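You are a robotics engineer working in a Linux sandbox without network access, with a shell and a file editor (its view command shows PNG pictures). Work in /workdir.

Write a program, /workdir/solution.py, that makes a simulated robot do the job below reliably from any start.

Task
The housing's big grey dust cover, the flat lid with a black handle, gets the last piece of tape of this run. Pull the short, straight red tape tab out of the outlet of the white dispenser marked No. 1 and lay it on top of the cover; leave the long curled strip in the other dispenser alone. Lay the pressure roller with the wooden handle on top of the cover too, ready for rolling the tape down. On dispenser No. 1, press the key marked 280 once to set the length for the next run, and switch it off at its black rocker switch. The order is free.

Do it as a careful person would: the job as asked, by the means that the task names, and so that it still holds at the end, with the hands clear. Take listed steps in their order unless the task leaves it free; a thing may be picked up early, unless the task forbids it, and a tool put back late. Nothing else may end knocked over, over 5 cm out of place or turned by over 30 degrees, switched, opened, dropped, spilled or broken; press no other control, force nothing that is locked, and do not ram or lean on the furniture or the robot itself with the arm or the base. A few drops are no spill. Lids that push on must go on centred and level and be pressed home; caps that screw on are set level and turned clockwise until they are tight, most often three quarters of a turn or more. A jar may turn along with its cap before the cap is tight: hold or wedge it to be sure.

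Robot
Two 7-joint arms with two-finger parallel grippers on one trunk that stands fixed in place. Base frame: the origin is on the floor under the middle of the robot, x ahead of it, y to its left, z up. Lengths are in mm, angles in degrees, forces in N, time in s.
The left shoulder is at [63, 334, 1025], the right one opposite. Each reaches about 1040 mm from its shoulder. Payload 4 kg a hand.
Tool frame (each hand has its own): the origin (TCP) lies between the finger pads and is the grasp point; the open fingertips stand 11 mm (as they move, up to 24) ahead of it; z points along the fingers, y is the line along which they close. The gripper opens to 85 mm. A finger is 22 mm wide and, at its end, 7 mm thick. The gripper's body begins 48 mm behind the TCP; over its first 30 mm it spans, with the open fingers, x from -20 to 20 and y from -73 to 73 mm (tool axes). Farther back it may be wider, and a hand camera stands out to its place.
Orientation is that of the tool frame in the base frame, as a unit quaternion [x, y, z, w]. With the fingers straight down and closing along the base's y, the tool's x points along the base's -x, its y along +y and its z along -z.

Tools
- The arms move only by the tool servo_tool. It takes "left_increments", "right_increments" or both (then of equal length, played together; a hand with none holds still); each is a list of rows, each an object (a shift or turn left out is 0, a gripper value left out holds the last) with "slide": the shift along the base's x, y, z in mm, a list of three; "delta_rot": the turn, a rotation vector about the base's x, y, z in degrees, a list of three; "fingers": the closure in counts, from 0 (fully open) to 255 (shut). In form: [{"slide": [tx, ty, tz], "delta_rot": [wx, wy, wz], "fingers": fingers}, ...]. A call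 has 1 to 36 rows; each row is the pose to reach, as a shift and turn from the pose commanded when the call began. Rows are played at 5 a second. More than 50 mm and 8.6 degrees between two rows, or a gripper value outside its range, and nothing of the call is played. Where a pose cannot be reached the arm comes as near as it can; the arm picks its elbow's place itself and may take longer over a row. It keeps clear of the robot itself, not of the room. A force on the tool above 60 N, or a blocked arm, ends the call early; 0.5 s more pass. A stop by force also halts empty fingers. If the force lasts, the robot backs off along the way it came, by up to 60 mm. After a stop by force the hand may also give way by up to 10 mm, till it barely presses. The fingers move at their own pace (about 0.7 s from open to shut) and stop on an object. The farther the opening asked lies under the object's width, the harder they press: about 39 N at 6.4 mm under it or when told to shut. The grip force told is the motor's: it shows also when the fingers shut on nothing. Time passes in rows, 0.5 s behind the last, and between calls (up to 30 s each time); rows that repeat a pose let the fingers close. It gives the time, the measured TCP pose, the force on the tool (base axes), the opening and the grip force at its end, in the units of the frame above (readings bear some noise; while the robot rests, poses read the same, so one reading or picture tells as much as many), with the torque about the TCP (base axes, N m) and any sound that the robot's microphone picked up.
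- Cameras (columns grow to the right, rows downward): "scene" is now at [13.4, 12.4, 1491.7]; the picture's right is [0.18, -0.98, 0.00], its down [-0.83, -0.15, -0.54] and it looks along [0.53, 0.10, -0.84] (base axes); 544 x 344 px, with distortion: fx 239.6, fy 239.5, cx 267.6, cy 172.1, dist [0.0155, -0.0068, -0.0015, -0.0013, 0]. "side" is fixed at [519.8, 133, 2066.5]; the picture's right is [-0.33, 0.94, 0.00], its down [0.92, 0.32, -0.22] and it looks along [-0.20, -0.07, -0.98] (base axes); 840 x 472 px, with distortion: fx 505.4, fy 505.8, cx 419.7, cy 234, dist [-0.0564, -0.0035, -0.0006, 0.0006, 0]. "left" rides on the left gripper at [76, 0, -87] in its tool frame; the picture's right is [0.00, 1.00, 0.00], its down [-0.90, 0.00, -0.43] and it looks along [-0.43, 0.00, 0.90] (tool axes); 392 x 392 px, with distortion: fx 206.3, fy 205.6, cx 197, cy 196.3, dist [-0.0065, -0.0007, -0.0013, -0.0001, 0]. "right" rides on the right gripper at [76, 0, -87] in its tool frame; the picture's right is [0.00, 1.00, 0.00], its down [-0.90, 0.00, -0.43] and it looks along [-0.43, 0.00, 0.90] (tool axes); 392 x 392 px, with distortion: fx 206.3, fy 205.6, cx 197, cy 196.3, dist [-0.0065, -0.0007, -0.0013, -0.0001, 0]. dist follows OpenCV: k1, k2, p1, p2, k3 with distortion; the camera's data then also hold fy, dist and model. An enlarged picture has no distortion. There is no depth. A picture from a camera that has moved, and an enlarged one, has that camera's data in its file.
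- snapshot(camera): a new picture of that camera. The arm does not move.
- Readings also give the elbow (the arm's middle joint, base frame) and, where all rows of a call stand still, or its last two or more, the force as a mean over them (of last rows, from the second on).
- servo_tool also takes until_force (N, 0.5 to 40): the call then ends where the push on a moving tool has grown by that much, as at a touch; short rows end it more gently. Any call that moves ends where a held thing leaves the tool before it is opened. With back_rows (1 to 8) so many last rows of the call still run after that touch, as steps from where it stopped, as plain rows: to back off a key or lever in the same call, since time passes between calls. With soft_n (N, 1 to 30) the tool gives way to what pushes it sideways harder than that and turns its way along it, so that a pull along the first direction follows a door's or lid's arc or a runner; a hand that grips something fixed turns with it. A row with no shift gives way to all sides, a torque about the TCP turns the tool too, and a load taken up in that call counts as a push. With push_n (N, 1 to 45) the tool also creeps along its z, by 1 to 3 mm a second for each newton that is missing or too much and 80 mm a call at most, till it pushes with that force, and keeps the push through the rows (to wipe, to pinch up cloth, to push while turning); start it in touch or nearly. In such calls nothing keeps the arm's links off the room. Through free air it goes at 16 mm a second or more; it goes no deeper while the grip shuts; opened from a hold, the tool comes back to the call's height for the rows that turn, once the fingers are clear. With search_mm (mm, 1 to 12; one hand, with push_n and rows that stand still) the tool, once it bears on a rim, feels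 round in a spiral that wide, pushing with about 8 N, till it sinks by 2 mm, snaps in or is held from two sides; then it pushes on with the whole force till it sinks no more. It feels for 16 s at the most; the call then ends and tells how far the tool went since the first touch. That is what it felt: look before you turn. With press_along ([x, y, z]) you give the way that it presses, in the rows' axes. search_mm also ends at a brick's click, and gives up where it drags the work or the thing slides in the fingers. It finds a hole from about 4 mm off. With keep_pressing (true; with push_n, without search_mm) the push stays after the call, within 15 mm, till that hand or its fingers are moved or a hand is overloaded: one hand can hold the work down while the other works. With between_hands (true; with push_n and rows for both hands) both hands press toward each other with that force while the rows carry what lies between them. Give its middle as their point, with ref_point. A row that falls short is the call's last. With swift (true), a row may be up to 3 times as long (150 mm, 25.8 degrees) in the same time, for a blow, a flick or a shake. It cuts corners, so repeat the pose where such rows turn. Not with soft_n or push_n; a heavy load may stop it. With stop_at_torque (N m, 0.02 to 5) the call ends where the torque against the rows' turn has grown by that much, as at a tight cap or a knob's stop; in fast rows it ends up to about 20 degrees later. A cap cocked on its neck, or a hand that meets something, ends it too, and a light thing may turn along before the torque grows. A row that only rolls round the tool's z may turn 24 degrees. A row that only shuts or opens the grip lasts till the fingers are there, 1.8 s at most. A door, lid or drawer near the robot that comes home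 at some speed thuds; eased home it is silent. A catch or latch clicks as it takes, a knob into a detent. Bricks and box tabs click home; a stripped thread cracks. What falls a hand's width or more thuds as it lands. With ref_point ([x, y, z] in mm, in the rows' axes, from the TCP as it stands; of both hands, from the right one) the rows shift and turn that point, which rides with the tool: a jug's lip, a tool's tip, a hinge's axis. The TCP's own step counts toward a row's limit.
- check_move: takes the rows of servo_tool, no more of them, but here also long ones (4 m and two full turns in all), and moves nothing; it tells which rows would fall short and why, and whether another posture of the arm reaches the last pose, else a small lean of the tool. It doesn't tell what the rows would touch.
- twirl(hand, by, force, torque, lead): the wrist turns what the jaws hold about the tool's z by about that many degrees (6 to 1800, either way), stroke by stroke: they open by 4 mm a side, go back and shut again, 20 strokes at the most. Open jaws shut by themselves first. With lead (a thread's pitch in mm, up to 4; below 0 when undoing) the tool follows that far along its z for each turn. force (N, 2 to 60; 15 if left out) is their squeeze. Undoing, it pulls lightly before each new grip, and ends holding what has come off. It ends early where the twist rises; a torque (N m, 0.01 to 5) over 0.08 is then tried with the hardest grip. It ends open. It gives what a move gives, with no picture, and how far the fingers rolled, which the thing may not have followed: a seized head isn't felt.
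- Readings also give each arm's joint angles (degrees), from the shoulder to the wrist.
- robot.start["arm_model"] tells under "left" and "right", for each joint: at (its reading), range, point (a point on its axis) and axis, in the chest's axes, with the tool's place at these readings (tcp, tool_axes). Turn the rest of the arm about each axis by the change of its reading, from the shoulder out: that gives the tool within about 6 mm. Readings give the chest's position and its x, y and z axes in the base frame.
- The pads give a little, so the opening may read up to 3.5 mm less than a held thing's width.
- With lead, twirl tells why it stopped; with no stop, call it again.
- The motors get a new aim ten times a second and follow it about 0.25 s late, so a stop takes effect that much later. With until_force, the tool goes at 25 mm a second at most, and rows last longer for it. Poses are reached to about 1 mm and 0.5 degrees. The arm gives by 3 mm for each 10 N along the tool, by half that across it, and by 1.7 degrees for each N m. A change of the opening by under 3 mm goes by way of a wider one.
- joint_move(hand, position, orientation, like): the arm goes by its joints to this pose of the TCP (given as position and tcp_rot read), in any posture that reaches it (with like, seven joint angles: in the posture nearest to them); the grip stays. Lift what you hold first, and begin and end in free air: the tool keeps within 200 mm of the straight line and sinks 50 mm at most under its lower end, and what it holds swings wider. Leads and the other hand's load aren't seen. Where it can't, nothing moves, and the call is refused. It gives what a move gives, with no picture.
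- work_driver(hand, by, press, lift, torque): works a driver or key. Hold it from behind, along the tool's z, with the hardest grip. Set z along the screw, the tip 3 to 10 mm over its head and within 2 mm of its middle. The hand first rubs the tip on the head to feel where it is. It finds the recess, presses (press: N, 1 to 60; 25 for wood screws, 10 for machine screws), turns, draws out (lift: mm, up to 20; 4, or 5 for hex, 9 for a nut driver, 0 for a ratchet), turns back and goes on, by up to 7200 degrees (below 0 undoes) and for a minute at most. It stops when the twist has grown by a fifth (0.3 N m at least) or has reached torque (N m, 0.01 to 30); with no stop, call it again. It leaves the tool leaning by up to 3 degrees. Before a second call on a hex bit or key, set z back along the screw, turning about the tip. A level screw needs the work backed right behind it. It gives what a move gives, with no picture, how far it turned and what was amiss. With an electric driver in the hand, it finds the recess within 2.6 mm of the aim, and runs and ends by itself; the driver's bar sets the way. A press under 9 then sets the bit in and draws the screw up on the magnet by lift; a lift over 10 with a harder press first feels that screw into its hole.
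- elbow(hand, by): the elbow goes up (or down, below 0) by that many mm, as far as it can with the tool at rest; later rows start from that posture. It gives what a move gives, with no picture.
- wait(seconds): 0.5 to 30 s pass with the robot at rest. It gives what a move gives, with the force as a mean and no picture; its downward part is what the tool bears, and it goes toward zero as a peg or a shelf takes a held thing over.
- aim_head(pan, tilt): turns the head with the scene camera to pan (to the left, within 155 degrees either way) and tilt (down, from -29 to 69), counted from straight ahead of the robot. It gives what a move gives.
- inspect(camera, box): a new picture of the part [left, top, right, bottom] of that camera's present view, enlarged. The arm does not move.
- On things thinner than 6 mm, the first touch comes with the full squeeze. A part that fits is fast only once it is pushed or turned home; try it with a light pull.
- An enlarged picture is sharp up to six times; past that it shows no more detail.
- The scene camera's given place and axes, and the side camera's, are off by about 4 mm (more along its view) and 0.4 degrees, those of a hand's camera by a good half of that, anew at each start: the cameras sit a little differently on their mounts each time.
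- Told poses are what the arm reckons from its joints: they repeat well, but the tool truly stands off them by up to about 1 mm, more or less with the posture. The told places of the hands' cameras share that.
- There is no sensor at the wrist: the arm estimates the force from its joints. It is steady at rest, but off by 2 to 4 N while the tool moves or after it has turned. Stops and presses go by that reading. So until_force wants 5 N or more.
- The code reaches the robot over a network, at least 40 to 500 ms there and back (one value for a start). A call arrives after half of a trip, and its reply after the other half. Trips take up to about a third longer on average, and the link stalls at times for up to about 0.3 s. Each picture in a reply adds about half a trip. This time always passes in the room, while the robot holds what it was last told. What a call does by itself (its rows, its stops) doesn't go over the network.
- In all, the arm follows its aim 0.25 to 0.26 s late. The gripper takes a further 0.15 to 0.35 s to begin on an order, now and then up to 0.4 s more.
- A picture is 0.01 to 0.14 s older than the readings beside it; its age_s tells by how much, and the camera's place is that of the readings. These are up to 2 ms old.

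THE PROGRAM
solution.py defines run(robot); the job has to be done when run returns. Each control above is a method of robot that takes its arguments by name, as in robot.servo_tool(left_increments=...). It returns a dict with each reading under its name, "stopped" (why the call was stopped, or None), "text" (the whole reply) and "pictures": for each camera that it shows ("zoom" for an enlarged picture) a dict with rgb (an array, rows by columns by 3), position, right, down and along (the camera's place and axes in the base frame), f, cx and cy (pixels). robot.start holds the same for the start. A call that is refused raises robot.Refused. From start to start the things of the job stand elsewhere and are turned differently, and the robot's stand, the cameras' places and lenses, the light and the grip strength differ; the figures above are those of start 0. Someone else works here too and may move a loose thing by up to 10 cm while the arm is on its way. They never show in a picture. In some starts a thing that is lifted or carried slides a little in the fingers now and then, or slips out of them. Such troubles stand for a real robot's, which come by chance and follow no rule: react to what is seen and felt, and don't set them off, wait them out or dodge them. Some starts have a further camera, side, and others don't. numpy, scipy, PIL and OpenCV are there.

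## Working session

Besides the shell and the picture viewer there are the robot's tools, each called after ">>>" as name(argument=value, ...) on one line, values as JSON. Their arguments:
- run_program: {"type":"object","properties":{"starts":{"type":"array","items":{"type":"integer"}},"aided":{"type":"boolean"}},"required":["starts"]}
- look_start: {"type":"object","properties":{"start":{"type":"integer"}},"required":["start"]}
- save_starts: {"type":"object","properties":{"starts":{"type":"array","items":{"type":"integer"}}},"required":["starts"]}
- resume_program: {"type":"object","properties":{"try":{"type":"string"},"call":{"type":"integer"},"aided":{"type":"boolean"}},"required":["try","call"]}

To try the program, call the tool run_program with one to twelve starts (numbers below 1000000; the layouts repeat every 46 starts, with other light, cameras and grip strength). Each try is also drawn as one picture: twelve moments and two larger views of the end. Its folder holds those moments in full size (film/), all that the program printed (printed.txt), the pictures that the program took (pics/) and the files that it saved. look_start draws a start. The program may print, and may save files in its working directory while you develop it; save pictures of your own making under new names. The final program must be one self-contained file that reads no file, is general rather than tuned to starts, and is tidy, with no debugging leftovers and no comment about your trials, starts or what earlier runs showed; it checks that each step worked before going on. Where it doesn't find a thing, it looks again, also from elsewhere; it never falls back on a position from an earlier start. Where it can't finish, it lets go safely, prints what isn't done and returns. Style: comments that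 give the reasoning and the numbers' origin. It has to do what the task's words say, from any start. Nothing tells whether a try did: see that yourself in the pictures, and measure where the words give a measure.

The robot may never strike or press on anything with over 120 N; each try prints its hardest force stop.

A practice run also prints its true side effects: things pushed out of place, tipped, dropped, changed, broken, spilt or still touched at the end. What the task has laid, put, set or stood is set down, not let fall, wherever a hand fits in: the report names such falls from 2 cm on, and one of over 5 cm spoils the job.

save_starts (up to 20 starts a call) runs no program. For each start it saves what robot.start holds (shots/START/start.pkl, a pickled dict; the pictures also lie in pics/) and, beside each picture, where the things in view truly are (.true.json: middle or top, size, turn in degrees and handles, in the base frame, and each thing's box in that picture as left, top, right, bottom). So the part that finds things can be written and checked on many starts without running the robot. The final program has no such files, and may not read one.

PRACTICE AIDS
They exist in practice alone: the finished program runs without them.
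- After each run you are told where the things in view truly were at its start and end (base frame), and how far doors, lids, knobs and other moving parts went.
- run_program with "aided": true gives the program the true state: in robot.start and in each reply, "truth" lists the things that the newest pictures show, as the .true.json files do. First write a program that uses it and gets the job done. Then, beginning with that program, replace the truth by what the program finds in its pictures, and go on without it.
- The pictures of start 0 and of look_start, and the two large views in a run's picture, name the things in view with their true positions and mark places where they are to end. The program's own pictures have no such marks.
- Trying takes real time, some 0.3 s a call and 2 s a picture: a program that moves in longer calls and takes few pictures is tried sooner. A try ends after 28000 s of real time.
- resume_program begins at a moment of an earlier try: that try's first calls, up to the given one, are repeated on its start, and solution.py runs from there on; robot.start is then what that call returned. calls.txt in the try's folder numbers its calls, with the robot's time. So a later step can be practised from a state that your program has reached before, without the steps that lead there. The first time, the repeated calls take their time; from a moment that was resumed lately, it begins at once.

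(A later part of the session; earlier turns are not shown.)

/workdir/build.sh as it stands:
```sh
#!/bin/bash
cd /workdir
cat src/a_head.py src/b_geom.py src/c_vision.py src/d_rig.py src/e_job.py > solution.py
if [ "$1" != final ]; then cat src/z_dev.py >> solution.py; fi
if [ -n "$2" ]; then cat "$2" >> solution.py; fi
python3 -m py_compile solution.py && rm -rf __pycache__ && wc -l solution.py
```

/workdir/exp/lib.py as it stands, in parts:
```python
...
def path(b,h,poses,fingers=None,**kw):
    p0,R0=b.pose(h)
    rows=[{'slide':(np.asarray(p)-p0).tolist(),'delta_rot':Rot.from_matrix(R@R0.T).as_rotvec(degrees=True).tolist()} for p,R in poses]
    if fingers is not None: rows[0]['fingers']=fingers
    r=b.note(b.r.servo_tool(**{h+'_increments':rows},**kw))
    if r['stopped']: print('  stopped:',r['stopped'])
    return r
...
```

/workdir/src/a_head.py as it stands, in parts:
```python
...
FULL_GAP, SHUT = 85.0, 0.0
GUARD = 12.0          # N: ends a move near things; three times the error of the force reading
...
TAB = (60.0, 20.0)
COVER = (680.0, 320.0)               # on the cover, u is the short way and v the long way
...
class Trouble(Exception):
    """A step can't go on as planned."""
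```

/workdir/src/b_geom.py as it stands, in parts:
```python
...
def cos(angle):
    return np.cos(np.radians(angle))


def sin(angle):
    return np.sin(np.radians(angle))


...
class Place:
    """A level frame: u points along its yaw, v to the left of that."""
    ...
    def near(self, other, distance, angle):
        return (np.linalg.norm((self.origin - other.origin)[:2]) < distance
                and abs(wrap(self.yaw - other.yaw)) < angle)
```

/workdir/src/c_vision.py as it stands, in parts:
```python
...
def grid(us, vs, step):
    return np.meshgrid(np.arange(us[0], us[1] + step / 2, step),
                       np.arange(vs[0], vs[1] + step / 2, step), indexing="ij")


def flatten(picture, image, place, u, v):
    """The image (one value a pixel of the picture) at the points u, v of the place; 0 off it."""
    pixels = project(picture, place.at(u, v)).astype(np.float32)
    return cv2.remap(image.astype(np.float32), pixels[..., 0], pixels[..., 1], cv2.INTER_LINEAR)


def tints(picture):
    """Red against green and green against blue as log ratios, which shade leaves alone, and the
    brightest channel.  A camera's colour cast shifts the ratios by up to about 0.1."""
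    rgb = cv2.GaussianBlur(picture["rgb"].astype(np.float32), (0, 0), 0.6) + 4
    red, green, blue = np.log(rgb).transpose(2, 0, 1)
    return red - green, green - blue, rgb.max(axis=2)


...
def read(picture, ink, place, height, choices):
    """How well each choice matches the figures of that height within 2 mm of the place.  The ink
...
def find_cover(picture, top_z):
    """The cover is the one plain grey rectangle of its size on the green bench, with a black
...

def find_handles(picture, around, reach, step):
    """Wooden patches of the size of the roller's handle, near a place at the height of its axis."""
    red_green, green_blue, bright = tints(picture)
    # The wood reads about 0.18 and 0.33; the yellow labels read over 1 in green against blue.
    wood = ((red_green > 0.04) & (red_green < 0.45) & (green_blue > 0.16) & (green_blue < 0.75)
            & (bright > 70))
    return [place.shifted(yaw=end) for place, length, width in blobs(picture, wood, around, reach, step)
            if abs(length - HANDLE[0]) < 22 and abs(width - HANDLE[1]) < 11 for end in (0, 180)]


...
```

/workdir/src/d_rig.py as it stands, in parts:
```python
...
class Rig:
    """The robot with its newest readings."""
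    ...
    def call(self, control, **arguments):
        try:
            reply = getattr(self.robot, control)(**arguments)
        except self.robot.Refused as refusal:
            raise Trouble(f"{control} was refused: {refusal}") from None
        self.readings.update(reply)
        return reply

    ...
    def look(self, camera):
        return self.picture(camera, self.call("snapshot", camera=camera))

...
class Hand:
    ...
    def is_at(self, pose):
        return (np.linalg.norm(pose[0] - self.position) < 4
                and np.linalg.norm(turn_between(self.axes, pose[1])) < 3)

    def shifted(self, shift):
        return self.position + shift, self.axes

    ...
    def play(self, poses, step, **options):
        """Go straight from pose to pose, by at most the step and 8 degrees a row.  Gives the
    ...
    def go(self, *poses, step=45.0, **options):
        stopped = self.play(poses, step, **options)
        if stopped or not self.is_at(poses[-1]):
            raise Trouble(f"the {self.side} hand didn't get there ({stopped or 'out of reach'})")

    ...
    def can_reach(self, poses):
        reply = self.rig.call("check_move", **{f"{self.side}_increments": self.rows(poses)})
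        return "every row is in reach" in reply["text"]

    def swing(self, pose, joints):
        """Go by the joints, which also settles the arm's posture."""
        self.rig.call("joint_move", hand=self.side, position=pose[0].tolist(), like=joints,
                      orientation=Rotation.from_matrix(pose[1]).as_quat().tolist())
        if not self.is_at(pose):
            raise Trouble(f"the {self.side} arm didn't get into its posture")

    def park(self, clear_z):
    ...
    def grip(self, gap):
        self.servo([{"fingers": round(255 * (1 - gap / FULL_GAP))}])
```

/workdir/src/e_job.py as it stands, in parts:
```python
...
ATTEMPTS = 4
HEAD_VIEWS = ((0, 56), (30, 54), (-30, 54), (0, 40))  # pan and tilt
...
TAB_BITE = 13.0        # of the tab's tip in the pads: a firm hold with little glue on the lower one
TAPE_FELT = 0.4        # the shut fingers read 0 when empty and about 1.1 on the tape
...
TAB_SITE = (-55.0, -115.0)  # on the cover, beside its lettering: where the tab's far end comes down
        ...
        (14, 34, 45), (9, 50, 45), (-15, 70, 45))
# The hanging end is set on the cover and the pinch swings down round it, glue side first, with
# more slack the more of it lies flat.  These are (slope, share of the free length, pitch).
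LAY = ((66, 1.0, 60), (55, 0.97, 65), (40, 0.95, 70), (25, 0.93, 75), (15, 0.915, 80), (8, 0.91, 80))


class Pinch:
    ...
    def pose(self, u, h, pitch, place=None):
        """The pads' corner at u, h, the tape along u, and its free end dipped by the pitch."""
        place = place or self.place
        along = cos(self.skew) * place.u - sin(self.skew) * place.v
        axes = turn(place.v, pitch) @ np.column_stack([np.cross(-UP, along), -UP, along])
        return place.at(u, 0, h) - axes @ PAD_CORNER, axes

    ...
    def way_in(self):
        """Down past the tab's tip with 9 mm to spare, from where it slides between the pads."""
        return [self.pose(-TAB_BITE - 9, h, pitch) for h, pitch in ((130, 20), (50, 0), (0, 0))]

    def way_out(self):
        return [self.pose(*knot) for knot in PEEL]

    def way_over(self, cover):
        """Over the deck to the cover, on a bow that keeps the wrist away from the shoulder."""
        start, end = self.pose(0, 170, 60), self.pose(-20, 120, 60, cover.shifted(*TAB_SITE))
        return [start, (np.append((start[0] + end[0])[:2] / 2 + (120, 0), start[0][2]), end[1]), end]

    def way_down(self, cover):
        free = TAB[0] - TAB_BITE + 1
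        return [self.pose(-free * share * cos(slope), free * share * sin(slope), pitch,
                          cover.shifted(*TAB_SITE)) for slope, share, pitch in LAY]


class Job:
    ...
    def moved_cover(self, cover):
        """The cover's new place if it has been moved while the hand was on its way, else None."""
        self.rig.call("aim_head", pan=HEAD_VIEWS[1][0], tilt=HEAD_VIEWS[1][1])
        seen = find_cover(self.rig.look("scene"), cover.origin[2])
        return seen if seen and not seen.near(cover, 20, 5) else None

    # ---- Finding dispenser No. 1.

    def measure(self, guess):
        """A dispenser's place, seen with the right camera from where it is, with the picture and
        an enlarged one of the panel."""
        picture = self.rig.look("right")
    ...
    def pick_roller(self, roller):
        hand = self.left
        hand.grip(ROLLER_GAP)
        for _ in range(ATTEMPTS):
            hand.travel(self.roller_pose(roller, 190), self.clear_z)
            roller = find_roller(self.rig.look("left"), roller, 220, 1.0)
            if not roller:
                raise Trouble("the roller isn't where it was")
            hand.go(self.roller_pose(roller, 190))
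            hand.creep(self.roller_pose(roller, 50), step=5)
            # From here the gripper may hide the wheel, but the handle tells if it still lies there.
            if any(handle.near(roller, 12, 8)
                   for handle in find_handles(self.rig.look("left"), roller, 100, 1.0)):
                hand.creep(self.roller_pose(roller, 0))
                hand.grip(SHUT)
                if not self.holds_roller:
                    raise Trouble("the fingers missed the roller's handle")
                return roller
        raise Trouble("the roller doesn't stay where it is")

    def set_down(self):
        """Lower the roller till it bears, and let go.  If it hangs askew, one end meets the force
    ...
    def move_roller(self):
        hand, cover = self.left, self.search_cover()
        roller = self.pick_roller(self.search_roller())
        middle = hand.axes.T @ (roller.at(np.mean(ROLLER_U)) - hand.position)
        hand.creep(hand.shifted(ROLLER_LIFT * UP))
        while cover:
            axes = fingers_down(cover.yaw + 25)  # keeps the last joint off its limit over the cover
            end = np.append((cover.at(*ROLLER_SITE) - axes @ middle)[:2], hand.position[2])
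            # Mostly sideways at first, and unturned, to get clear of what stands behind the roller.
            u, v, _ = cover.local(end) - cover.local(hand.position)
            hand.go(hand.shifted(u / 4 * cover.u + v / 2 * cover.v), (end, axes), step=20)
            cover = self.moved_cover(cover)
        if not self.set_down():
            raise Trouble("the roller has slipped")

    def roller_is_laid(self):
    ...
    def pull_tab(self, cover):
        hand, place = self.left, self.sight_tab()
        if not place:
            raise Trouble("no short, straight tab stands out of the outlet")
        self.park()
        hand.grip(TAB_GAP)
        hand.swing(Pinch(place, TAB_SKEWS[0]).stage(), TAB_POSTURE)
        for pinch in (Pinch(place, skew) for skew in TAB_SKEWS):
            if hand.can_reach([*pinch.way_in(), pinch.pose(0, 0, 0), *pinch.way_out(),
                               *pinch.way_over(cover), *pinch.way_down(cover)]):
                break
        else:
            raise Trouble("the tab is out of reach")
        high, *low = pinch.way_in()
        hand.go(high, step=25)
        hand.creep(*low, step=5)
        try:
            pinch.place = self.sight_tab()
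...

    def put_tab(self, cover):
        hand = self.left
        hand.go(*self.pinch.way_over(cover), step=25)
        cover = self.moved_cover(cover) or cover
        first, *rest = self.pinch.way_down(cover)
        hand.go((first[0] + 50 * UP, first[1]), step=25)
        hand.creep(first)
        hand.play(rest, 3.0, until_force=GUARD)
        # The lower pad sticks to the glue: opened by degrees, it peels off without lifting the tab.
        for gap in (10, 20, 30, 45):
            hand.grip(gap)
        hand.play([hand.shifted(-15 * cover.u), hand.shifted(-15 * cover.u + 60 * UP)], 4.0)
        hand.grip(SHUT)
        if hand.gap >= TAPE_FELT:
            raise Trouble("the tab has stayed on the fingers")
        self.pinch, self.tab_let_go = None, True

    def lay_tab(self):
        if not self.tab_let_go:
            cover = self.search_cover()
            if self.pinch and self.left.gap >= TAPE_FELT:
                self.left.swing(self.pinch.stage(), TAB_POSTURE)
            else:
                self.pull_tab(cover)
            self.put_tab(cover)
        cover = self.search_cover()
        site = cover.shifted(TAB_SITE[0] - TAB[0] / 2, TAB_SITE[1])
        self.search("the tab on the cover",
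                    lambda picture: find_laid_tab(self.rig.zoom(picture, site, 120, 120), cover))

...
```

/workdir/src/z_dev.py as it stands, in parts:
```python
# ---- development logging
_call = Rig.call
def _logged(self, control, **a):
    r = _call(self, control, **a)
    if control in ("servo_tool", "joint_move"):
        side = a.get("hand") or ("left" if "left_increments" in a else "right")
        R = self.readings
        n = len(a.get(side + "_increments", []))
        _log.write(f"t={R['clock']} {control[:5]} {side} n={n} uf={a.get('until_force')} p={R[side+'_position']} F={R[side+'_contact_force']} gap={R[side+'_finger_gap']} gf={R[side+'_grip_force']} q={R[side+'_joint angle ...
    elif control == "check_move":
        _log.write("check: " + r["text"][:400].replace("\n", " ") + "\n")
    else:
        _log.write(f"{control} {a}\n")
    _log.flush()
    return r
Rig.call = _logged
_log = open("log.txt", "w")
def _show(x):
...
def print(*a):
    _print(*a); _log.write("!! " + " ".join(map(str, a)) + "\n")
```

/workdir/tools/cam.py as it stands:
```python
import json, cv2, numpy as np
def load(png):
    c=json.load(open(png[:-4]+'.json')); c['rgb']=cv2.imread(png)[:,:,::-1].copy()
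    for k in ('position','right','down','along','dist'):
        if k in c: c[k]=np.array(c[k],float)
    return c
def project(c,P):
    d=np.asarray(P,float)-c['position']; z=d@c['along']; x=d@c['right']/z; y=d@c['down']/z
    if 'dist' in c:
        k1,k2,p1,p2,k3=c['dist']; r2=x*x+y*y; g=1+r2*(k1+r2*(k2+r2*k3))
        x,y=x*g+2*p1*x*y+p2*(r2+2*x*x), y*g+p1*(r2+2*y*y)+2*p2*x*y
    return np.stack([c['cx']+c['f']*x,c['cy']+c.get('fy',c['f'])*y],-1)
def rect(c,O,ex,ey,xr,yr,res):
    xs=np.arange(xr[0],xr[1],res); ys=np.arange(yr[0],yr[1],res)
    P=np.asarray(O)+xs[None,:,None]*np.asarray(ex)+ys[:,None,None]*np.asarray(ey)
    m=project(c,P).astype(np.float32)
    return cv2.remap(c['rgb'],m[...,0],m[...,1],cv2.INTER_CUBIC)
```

View /workdir/tmp/m.png

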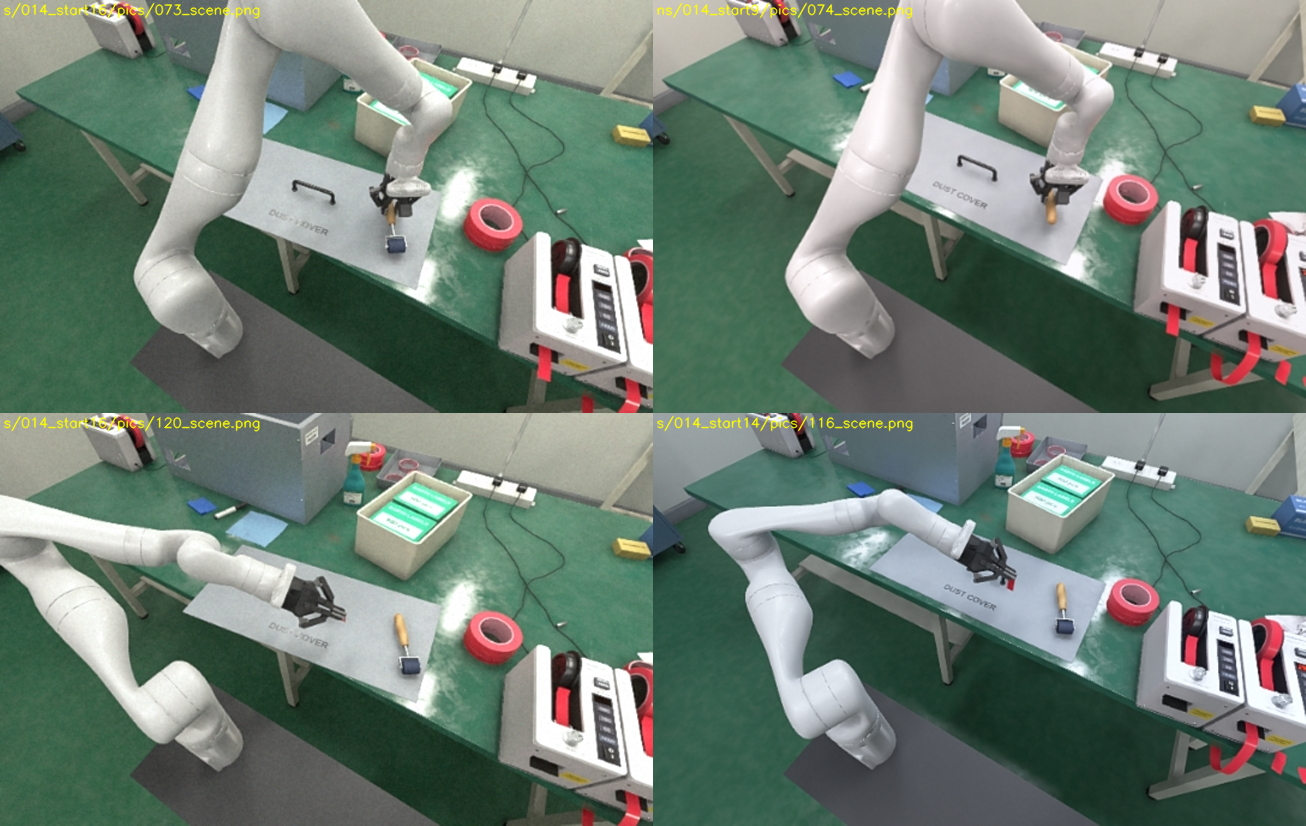

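```bash
cd /workdir && python3 - <<'EOF'
import re
def sub(path, old, new):
    s=open(path).read(); assert s.count(old)==1,(path,old,s.count(old)); open(path,'w').write(s.replace(old,new))
J='src/e_job.py'
sub(J,'''# The hanging end is set on the cover and the pinch swings down round it, glue side first, with
# more slack the more of it lies flat.  These are (slope, share of the free length, pitch).
LAY = ((66, 1.0, 60), (55, 0.97, 65), (40, 0.95, 70), (25, 0.93, 75), (15, 0.915, 80), (8, 0.91, 80))
''','''# The free 48 mm may hang up to 35 degrees steeper than the pads point.  So they meet the cover at
# a flat pitch and trailing, which lands them on their glue side; then the pinch swings down round
# the stuck end, and steepens only as fast as the gripper's knuckles need to stay off the cover.
LAY = ((-13, 57, 35), (-24, 45, 35), (-31, 37, 40), (-36, 30, 45), (-40, 21.5, 55), (-42.5, 14, 66),
       (-43.5, 6, 80))
LAY_YAWS = (0, -15, -30, 15)  # of the tab on the cover, for the arm to choose from
''')
sub(J,'''        start, end = self.pose(0, 170, 60), self.pose(-20, 120, 60, cover.shifted(*TAB_SITE))''','''        start, end = self.pose(0, 170, 55), self.pose(-10, 130, 55, cover.shifted(*TAB_SITE))''')
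sub(J,'''    def way_down(self, cover):
        free = TAB[0] - TAB_BITE + 1
        return [self.pose(-free * share * cos(slope), free * share * sin(slope), pitch,
                          cover.shifted(*TAB_SITE)) for slope, share, pitch in LAY]
''','''    def way_down(self, site):
        return [self.pose(*knot, site) for knot in ((-10, 100, 35), *LAY)]

    def way_off(self, site):
        """Back along the tape, which peels it off the lower pad and only shears the laid part."""
        u, h, pitch = LAY[-1]
        return [self.pose(u - 25, h + rise, pitch, site) for rise in (0, 70)]
''')
sub(J,'''        """The cover's new place if it has been moved while the hand was on its way, else None."""
        self.rig.call("aim_head", pan=HEAD_VIEWS[1][0], tilt=HEAD_VIEWS[1][1])
        seen = find_cover(self.rig.look("scene"), cover.origin[2])
        return seen if seen and not seen.near(cover, 20, 5) else None
''','''        """The cover's new place if it has been moved while the hand was on its way, else None."""
        self.rig.call("aim_head", pan=HEAD_VIEWS[1][0], tilt=HEAD_VIEWS[1][1])
        picture = self.rig.look("scene")
        if not bench_shows(picture, cover):
            return None
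        seen = find_cover(picture, cover.origin[2])
        if not seen:
            raise Trouble("the cover isn't where it was")
        return seen
''')
sub(J,'''        while cover:
''','''        for _ in range(ATTEMPTS):
''')
sub(J,'''            cover = self.moved_cover(cover)
        if not self.set_down():''','''            cover = self.moved_cover(cover)
            if not cover:
                break
        if not self.set_down():''')
sub(J,'''            if hand.can_reach([*pinch.way_in(), pinch.pose(0, 0, 0), *pinch.way_out(),
                               *pinch.way_over(cover), *pinch.way_down(cover)]):''','''            if hand.can_reach([*pinch.way_in(), pinch.pose(0, 0, 0), *pinch.way_out(),
                               *pinch.way_over(cover)]):''')
s=open(J).read()
a=s.index('    def put_tab('); b=s.index('    def lay_tab(')
s=s[:a]+'''    def put_tab(self, cover):
        hand, pinch = self.left, self.pinch
        hand.go(*pinch.way_over(cover), step=25)
        for _ in range(ATTEMPTS):
            cover = self.moved_cover(cover) or cover
            for site in (cover.shifted(*TAB_SITE, yaw=yaw) for yaw in LAY_YAWS):
                if hand.can_reach(pinch.way_down(site) + pinch.way_off(site)):
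                    break
            else:
                raise Trouble("the cover is out of reach")
            high, *low = pinch.way_down(site)
            hand.go(high, step=25)
            hand.play(low, 3.0, until_force=GUARD)
            # The lower pad sticks to the glue: opened by degrees, it peels off gently.
            for gap in (10, 20, 30, 45):
                hand.grip(gap)
            hand.play(pinch.way_off(site), 5.0)
            hand.grip(SHUT)
            if hand.gap < TAPE_FELT:
                self.pinch, self.tab_let_go = None, True
                return
        raise Trouble("the tab stays on the fingers")

'''+s[b:]
open(J,'w').write(s)
V='src/c_vision.py'
sub(V,'''def find_handles(''','''def bench_shows(picture, cover):
    """Whether green shows where the cover lay, as it does once that has moved by some 25 mm.  With
    an arm in the way this is surer than a new fit, which a gleam on the bench can draw aside."""
    red_green, green_blue, _ = tints(picture)
    u, v = grid(*((12 - side / 2, side / 2 - 12) for side in COVER[::-1]), 3.0)
    green = (red_green < -0.15) & (green_blue > 0.03) & ~picture["hidden"]
    return flatten(picture, green, cover, u, v).mean() > 0.015


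def find_handles(''')
D='src/d_rig.py'
sub(D,'''        """Go by the joints, which also settles the arm's posture."""
        self.rig.call("joint_move", hand=self.side, position=pose[0].tolist(), like=joints,
                      orientation=Rotation.from_matrix(pose[1]).as_quat().tolist())
        if not self.is_at(pose):
            raise Trouble(f"the {self.side} arm didn't get into its posture")
''','''        """Go by the joints, which also settles the arm's posture.  Where the robot finds no way,
        it may find one from nearer by."""
        for _ in range(4):
            try:
                self.rig.call("joint_move", hand=self.side, position=pose[0].tolist(), like=joints,
                              orientation=Rotation.from_matrix(pose[1]).as_quat().tolist())
            except Trouble:
                shift = (pose[0] - self.position) / 2
                self.play([self.shifted(np.append(shift[:2], max(shift[2], 0)))], 45.0)
            if self.is_at(pose):
                return
        raise Trouble(f"the {self.side} arm didn't get into its posture")
''')
Z='src/z_dev.py'
sub(Z,'''    r = _call(self, control, **a)
''','''    try:
        r = _call(self, control, **a)
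    except Trouble as e:
        _log.write(f"REFUSED {e}\\n"); raise
    for t in r.get("truth") or []:
        if t["name"] == "tape tab" and _last.get("tab") != t["own_corners"]:
            _last["tab"] = t["own_corners"]; c = np.array(t["own_corners"]); d = c[2:].mean(0) - c[:2].mean(0)
            _log.write(f"   TRUE tab {c[:2].mean(0)} -> {c[2:].mean(0)} dip {np.degrees(np.arctan2(-d[2], np.hypot(*d[:2]))):.0f}\\n")
        if t["name"] in ("pressure roller", "dust cover", "first tape dispenser") and _last.get(t["name"]) != (t["centre"], t.get("yaw")):
            _last[t["name"]] = (t["centre"], t.get("yaw")); _log.write(f"   TRUE {t['name']} {_last[t['name']]}\\n")
''')
sub(Z,'''_call = Rig.call
''','''_call = Rig.call
_last = {}
''')
EOF
cat > tools/t_bench.py <<'EOF'
import sys,json,pickle,time,glob
sys.path.insert(0,'/workdir/tools')
from cam import load
exec(''.join(open(f'/workdir/src/{n}.py').read() for n in ('a_head','b_geom','c_vision')))
def share(picture,cover):
    red_green, green_blue, _ = tints(picture)
    u, v = grid(*((12 - side / 2, side / 2 - 12) for side in COVER[::-1]), 3.0)
    green = (red_green < -0.15) & (green_blue > 0.03) & ~picture["hidden"]
    return round(float(flatten(picture, green, cover, u, v).mean()),3)
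for s in range(20):
    d=pickle.load(open(f'/workdir/shots/{s}/start.pkl','rb')); p=d['pictures']['scene']; p['hidden']=np.zeros(p['rgb'].shape[:2],bool)
    C=find_cover(p,783)
    if C: print(s,[share(p,C.shifted(*x)) for x in ((0,0),(30,0),(-30,0),(0,30),(0,-30),(0,60),(0,-60))])
for f,c in (('16/pics/073',([477.6,342,783.8],6.5)),('16/pics/120',([477.6,342,783.8],6.5)),('9/pics/074',([572.2,351.8,783.3],.5)),('14/pics/073',([622.7,348,783],0))):
    p=load(f'/workdir/runs/014_start{f}_scene.png'); p['hidden']=np.zeros(p['rgb'].shape[:2],bool); C=Place(*c)
    print(f,[share(p,C.shifted(*x)) for x in ((0,0),(30,0),(-30,0),(0,30),(0,-30),(0,60),(0,-60))])
EOF
python3 tools/t_bench.py; ./build.sh
```

```text
0 [0.0, 0.057, 0.045, 0.007, 0.023, 0.022, 0.045]
1 [0.0, 0.038, 0.05, 0.004, 0.016, 0.014, 0.033]
2 [0.0, 0.043, 0.045, 0.004, 0.022, 0.025, 0.067]
3 [0.0, 0.042, 0.022, 0.003, 0.017, 0.012, 0.043]
4 [0.0, 0.055, 0.045, 0.004, 0.022, 0.013, 0.048]
5 [0.0, 0.043, 0.018, 0.018, 0.026, 0.056, 0.072]
6 [0.0, 0.04, 0.038, 0.009, 0.025, 0.03, 0.067]
7 [0.0, 0.056, 0.045, 0.026, 0.022, 0.047, 0.041]
8 [0.0, 0.065, 0.036, 0.008, 0.026, 0.02, 0.058]
9 [0.0, 0.045, 0.054, 0.014, 0.011, 0.028, 0.026]
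10 [0.0, 0.05, 0.035, 0.01, 0.024, 0.025, 0.063]
11 [0.0, 0.072, 0.051, 0.011, 0.02, 0.021, 0.044]
12 [0.0, 0.055, 0.024, 0.012, 0.026, 0.048, 0.071]
13 [0.0, 0.064, 0.055, 0.005, 0.02, 0.018, 0.046]
14 [0.0, 0.038, 0.045, 0.005, 0.008, 0.018, 0.032]
15 [0.0, 0.044, 0.053, 0.017, 0.009, 0.037, 0.027]
16 [0.0, 0.059, 0.053, 0.017, 0.013, 0.036, 0.031]
17 [0.0, 0.053, 0.047, 0.009, 0.01, 0.021, 0.025]
18 [0.0, 0.045, 0.052, 0.004, 0.024, 0.022, 0.065]
19 [0.0, 0.051, 0.06, 0.014, 0.01, 0.028, 0.026]
16/pics/073 [0.0, 0.04, 0.038, 0.0, 0.006, 0.0, 0.025]
16/pics/120 [0.0, 0.059, 0.05, 0.015, 0.006, 0.034, 0.025]
9/pics/074 [0.0, 0.045, 0.034, 0.0, 0.009, 0.0, 0.028]
14/pics/073 [0.0, 0.033, 0.031, 0.0, 0.008, 0.0, 0.033]
1027 solution.py
```

```bash
cd /workdir && sed -i 's/\.mean() > 0\.015/.mean() > 0.01/' src/c_vision.py && ./build.sh
```

```text
1027 solution.py
```

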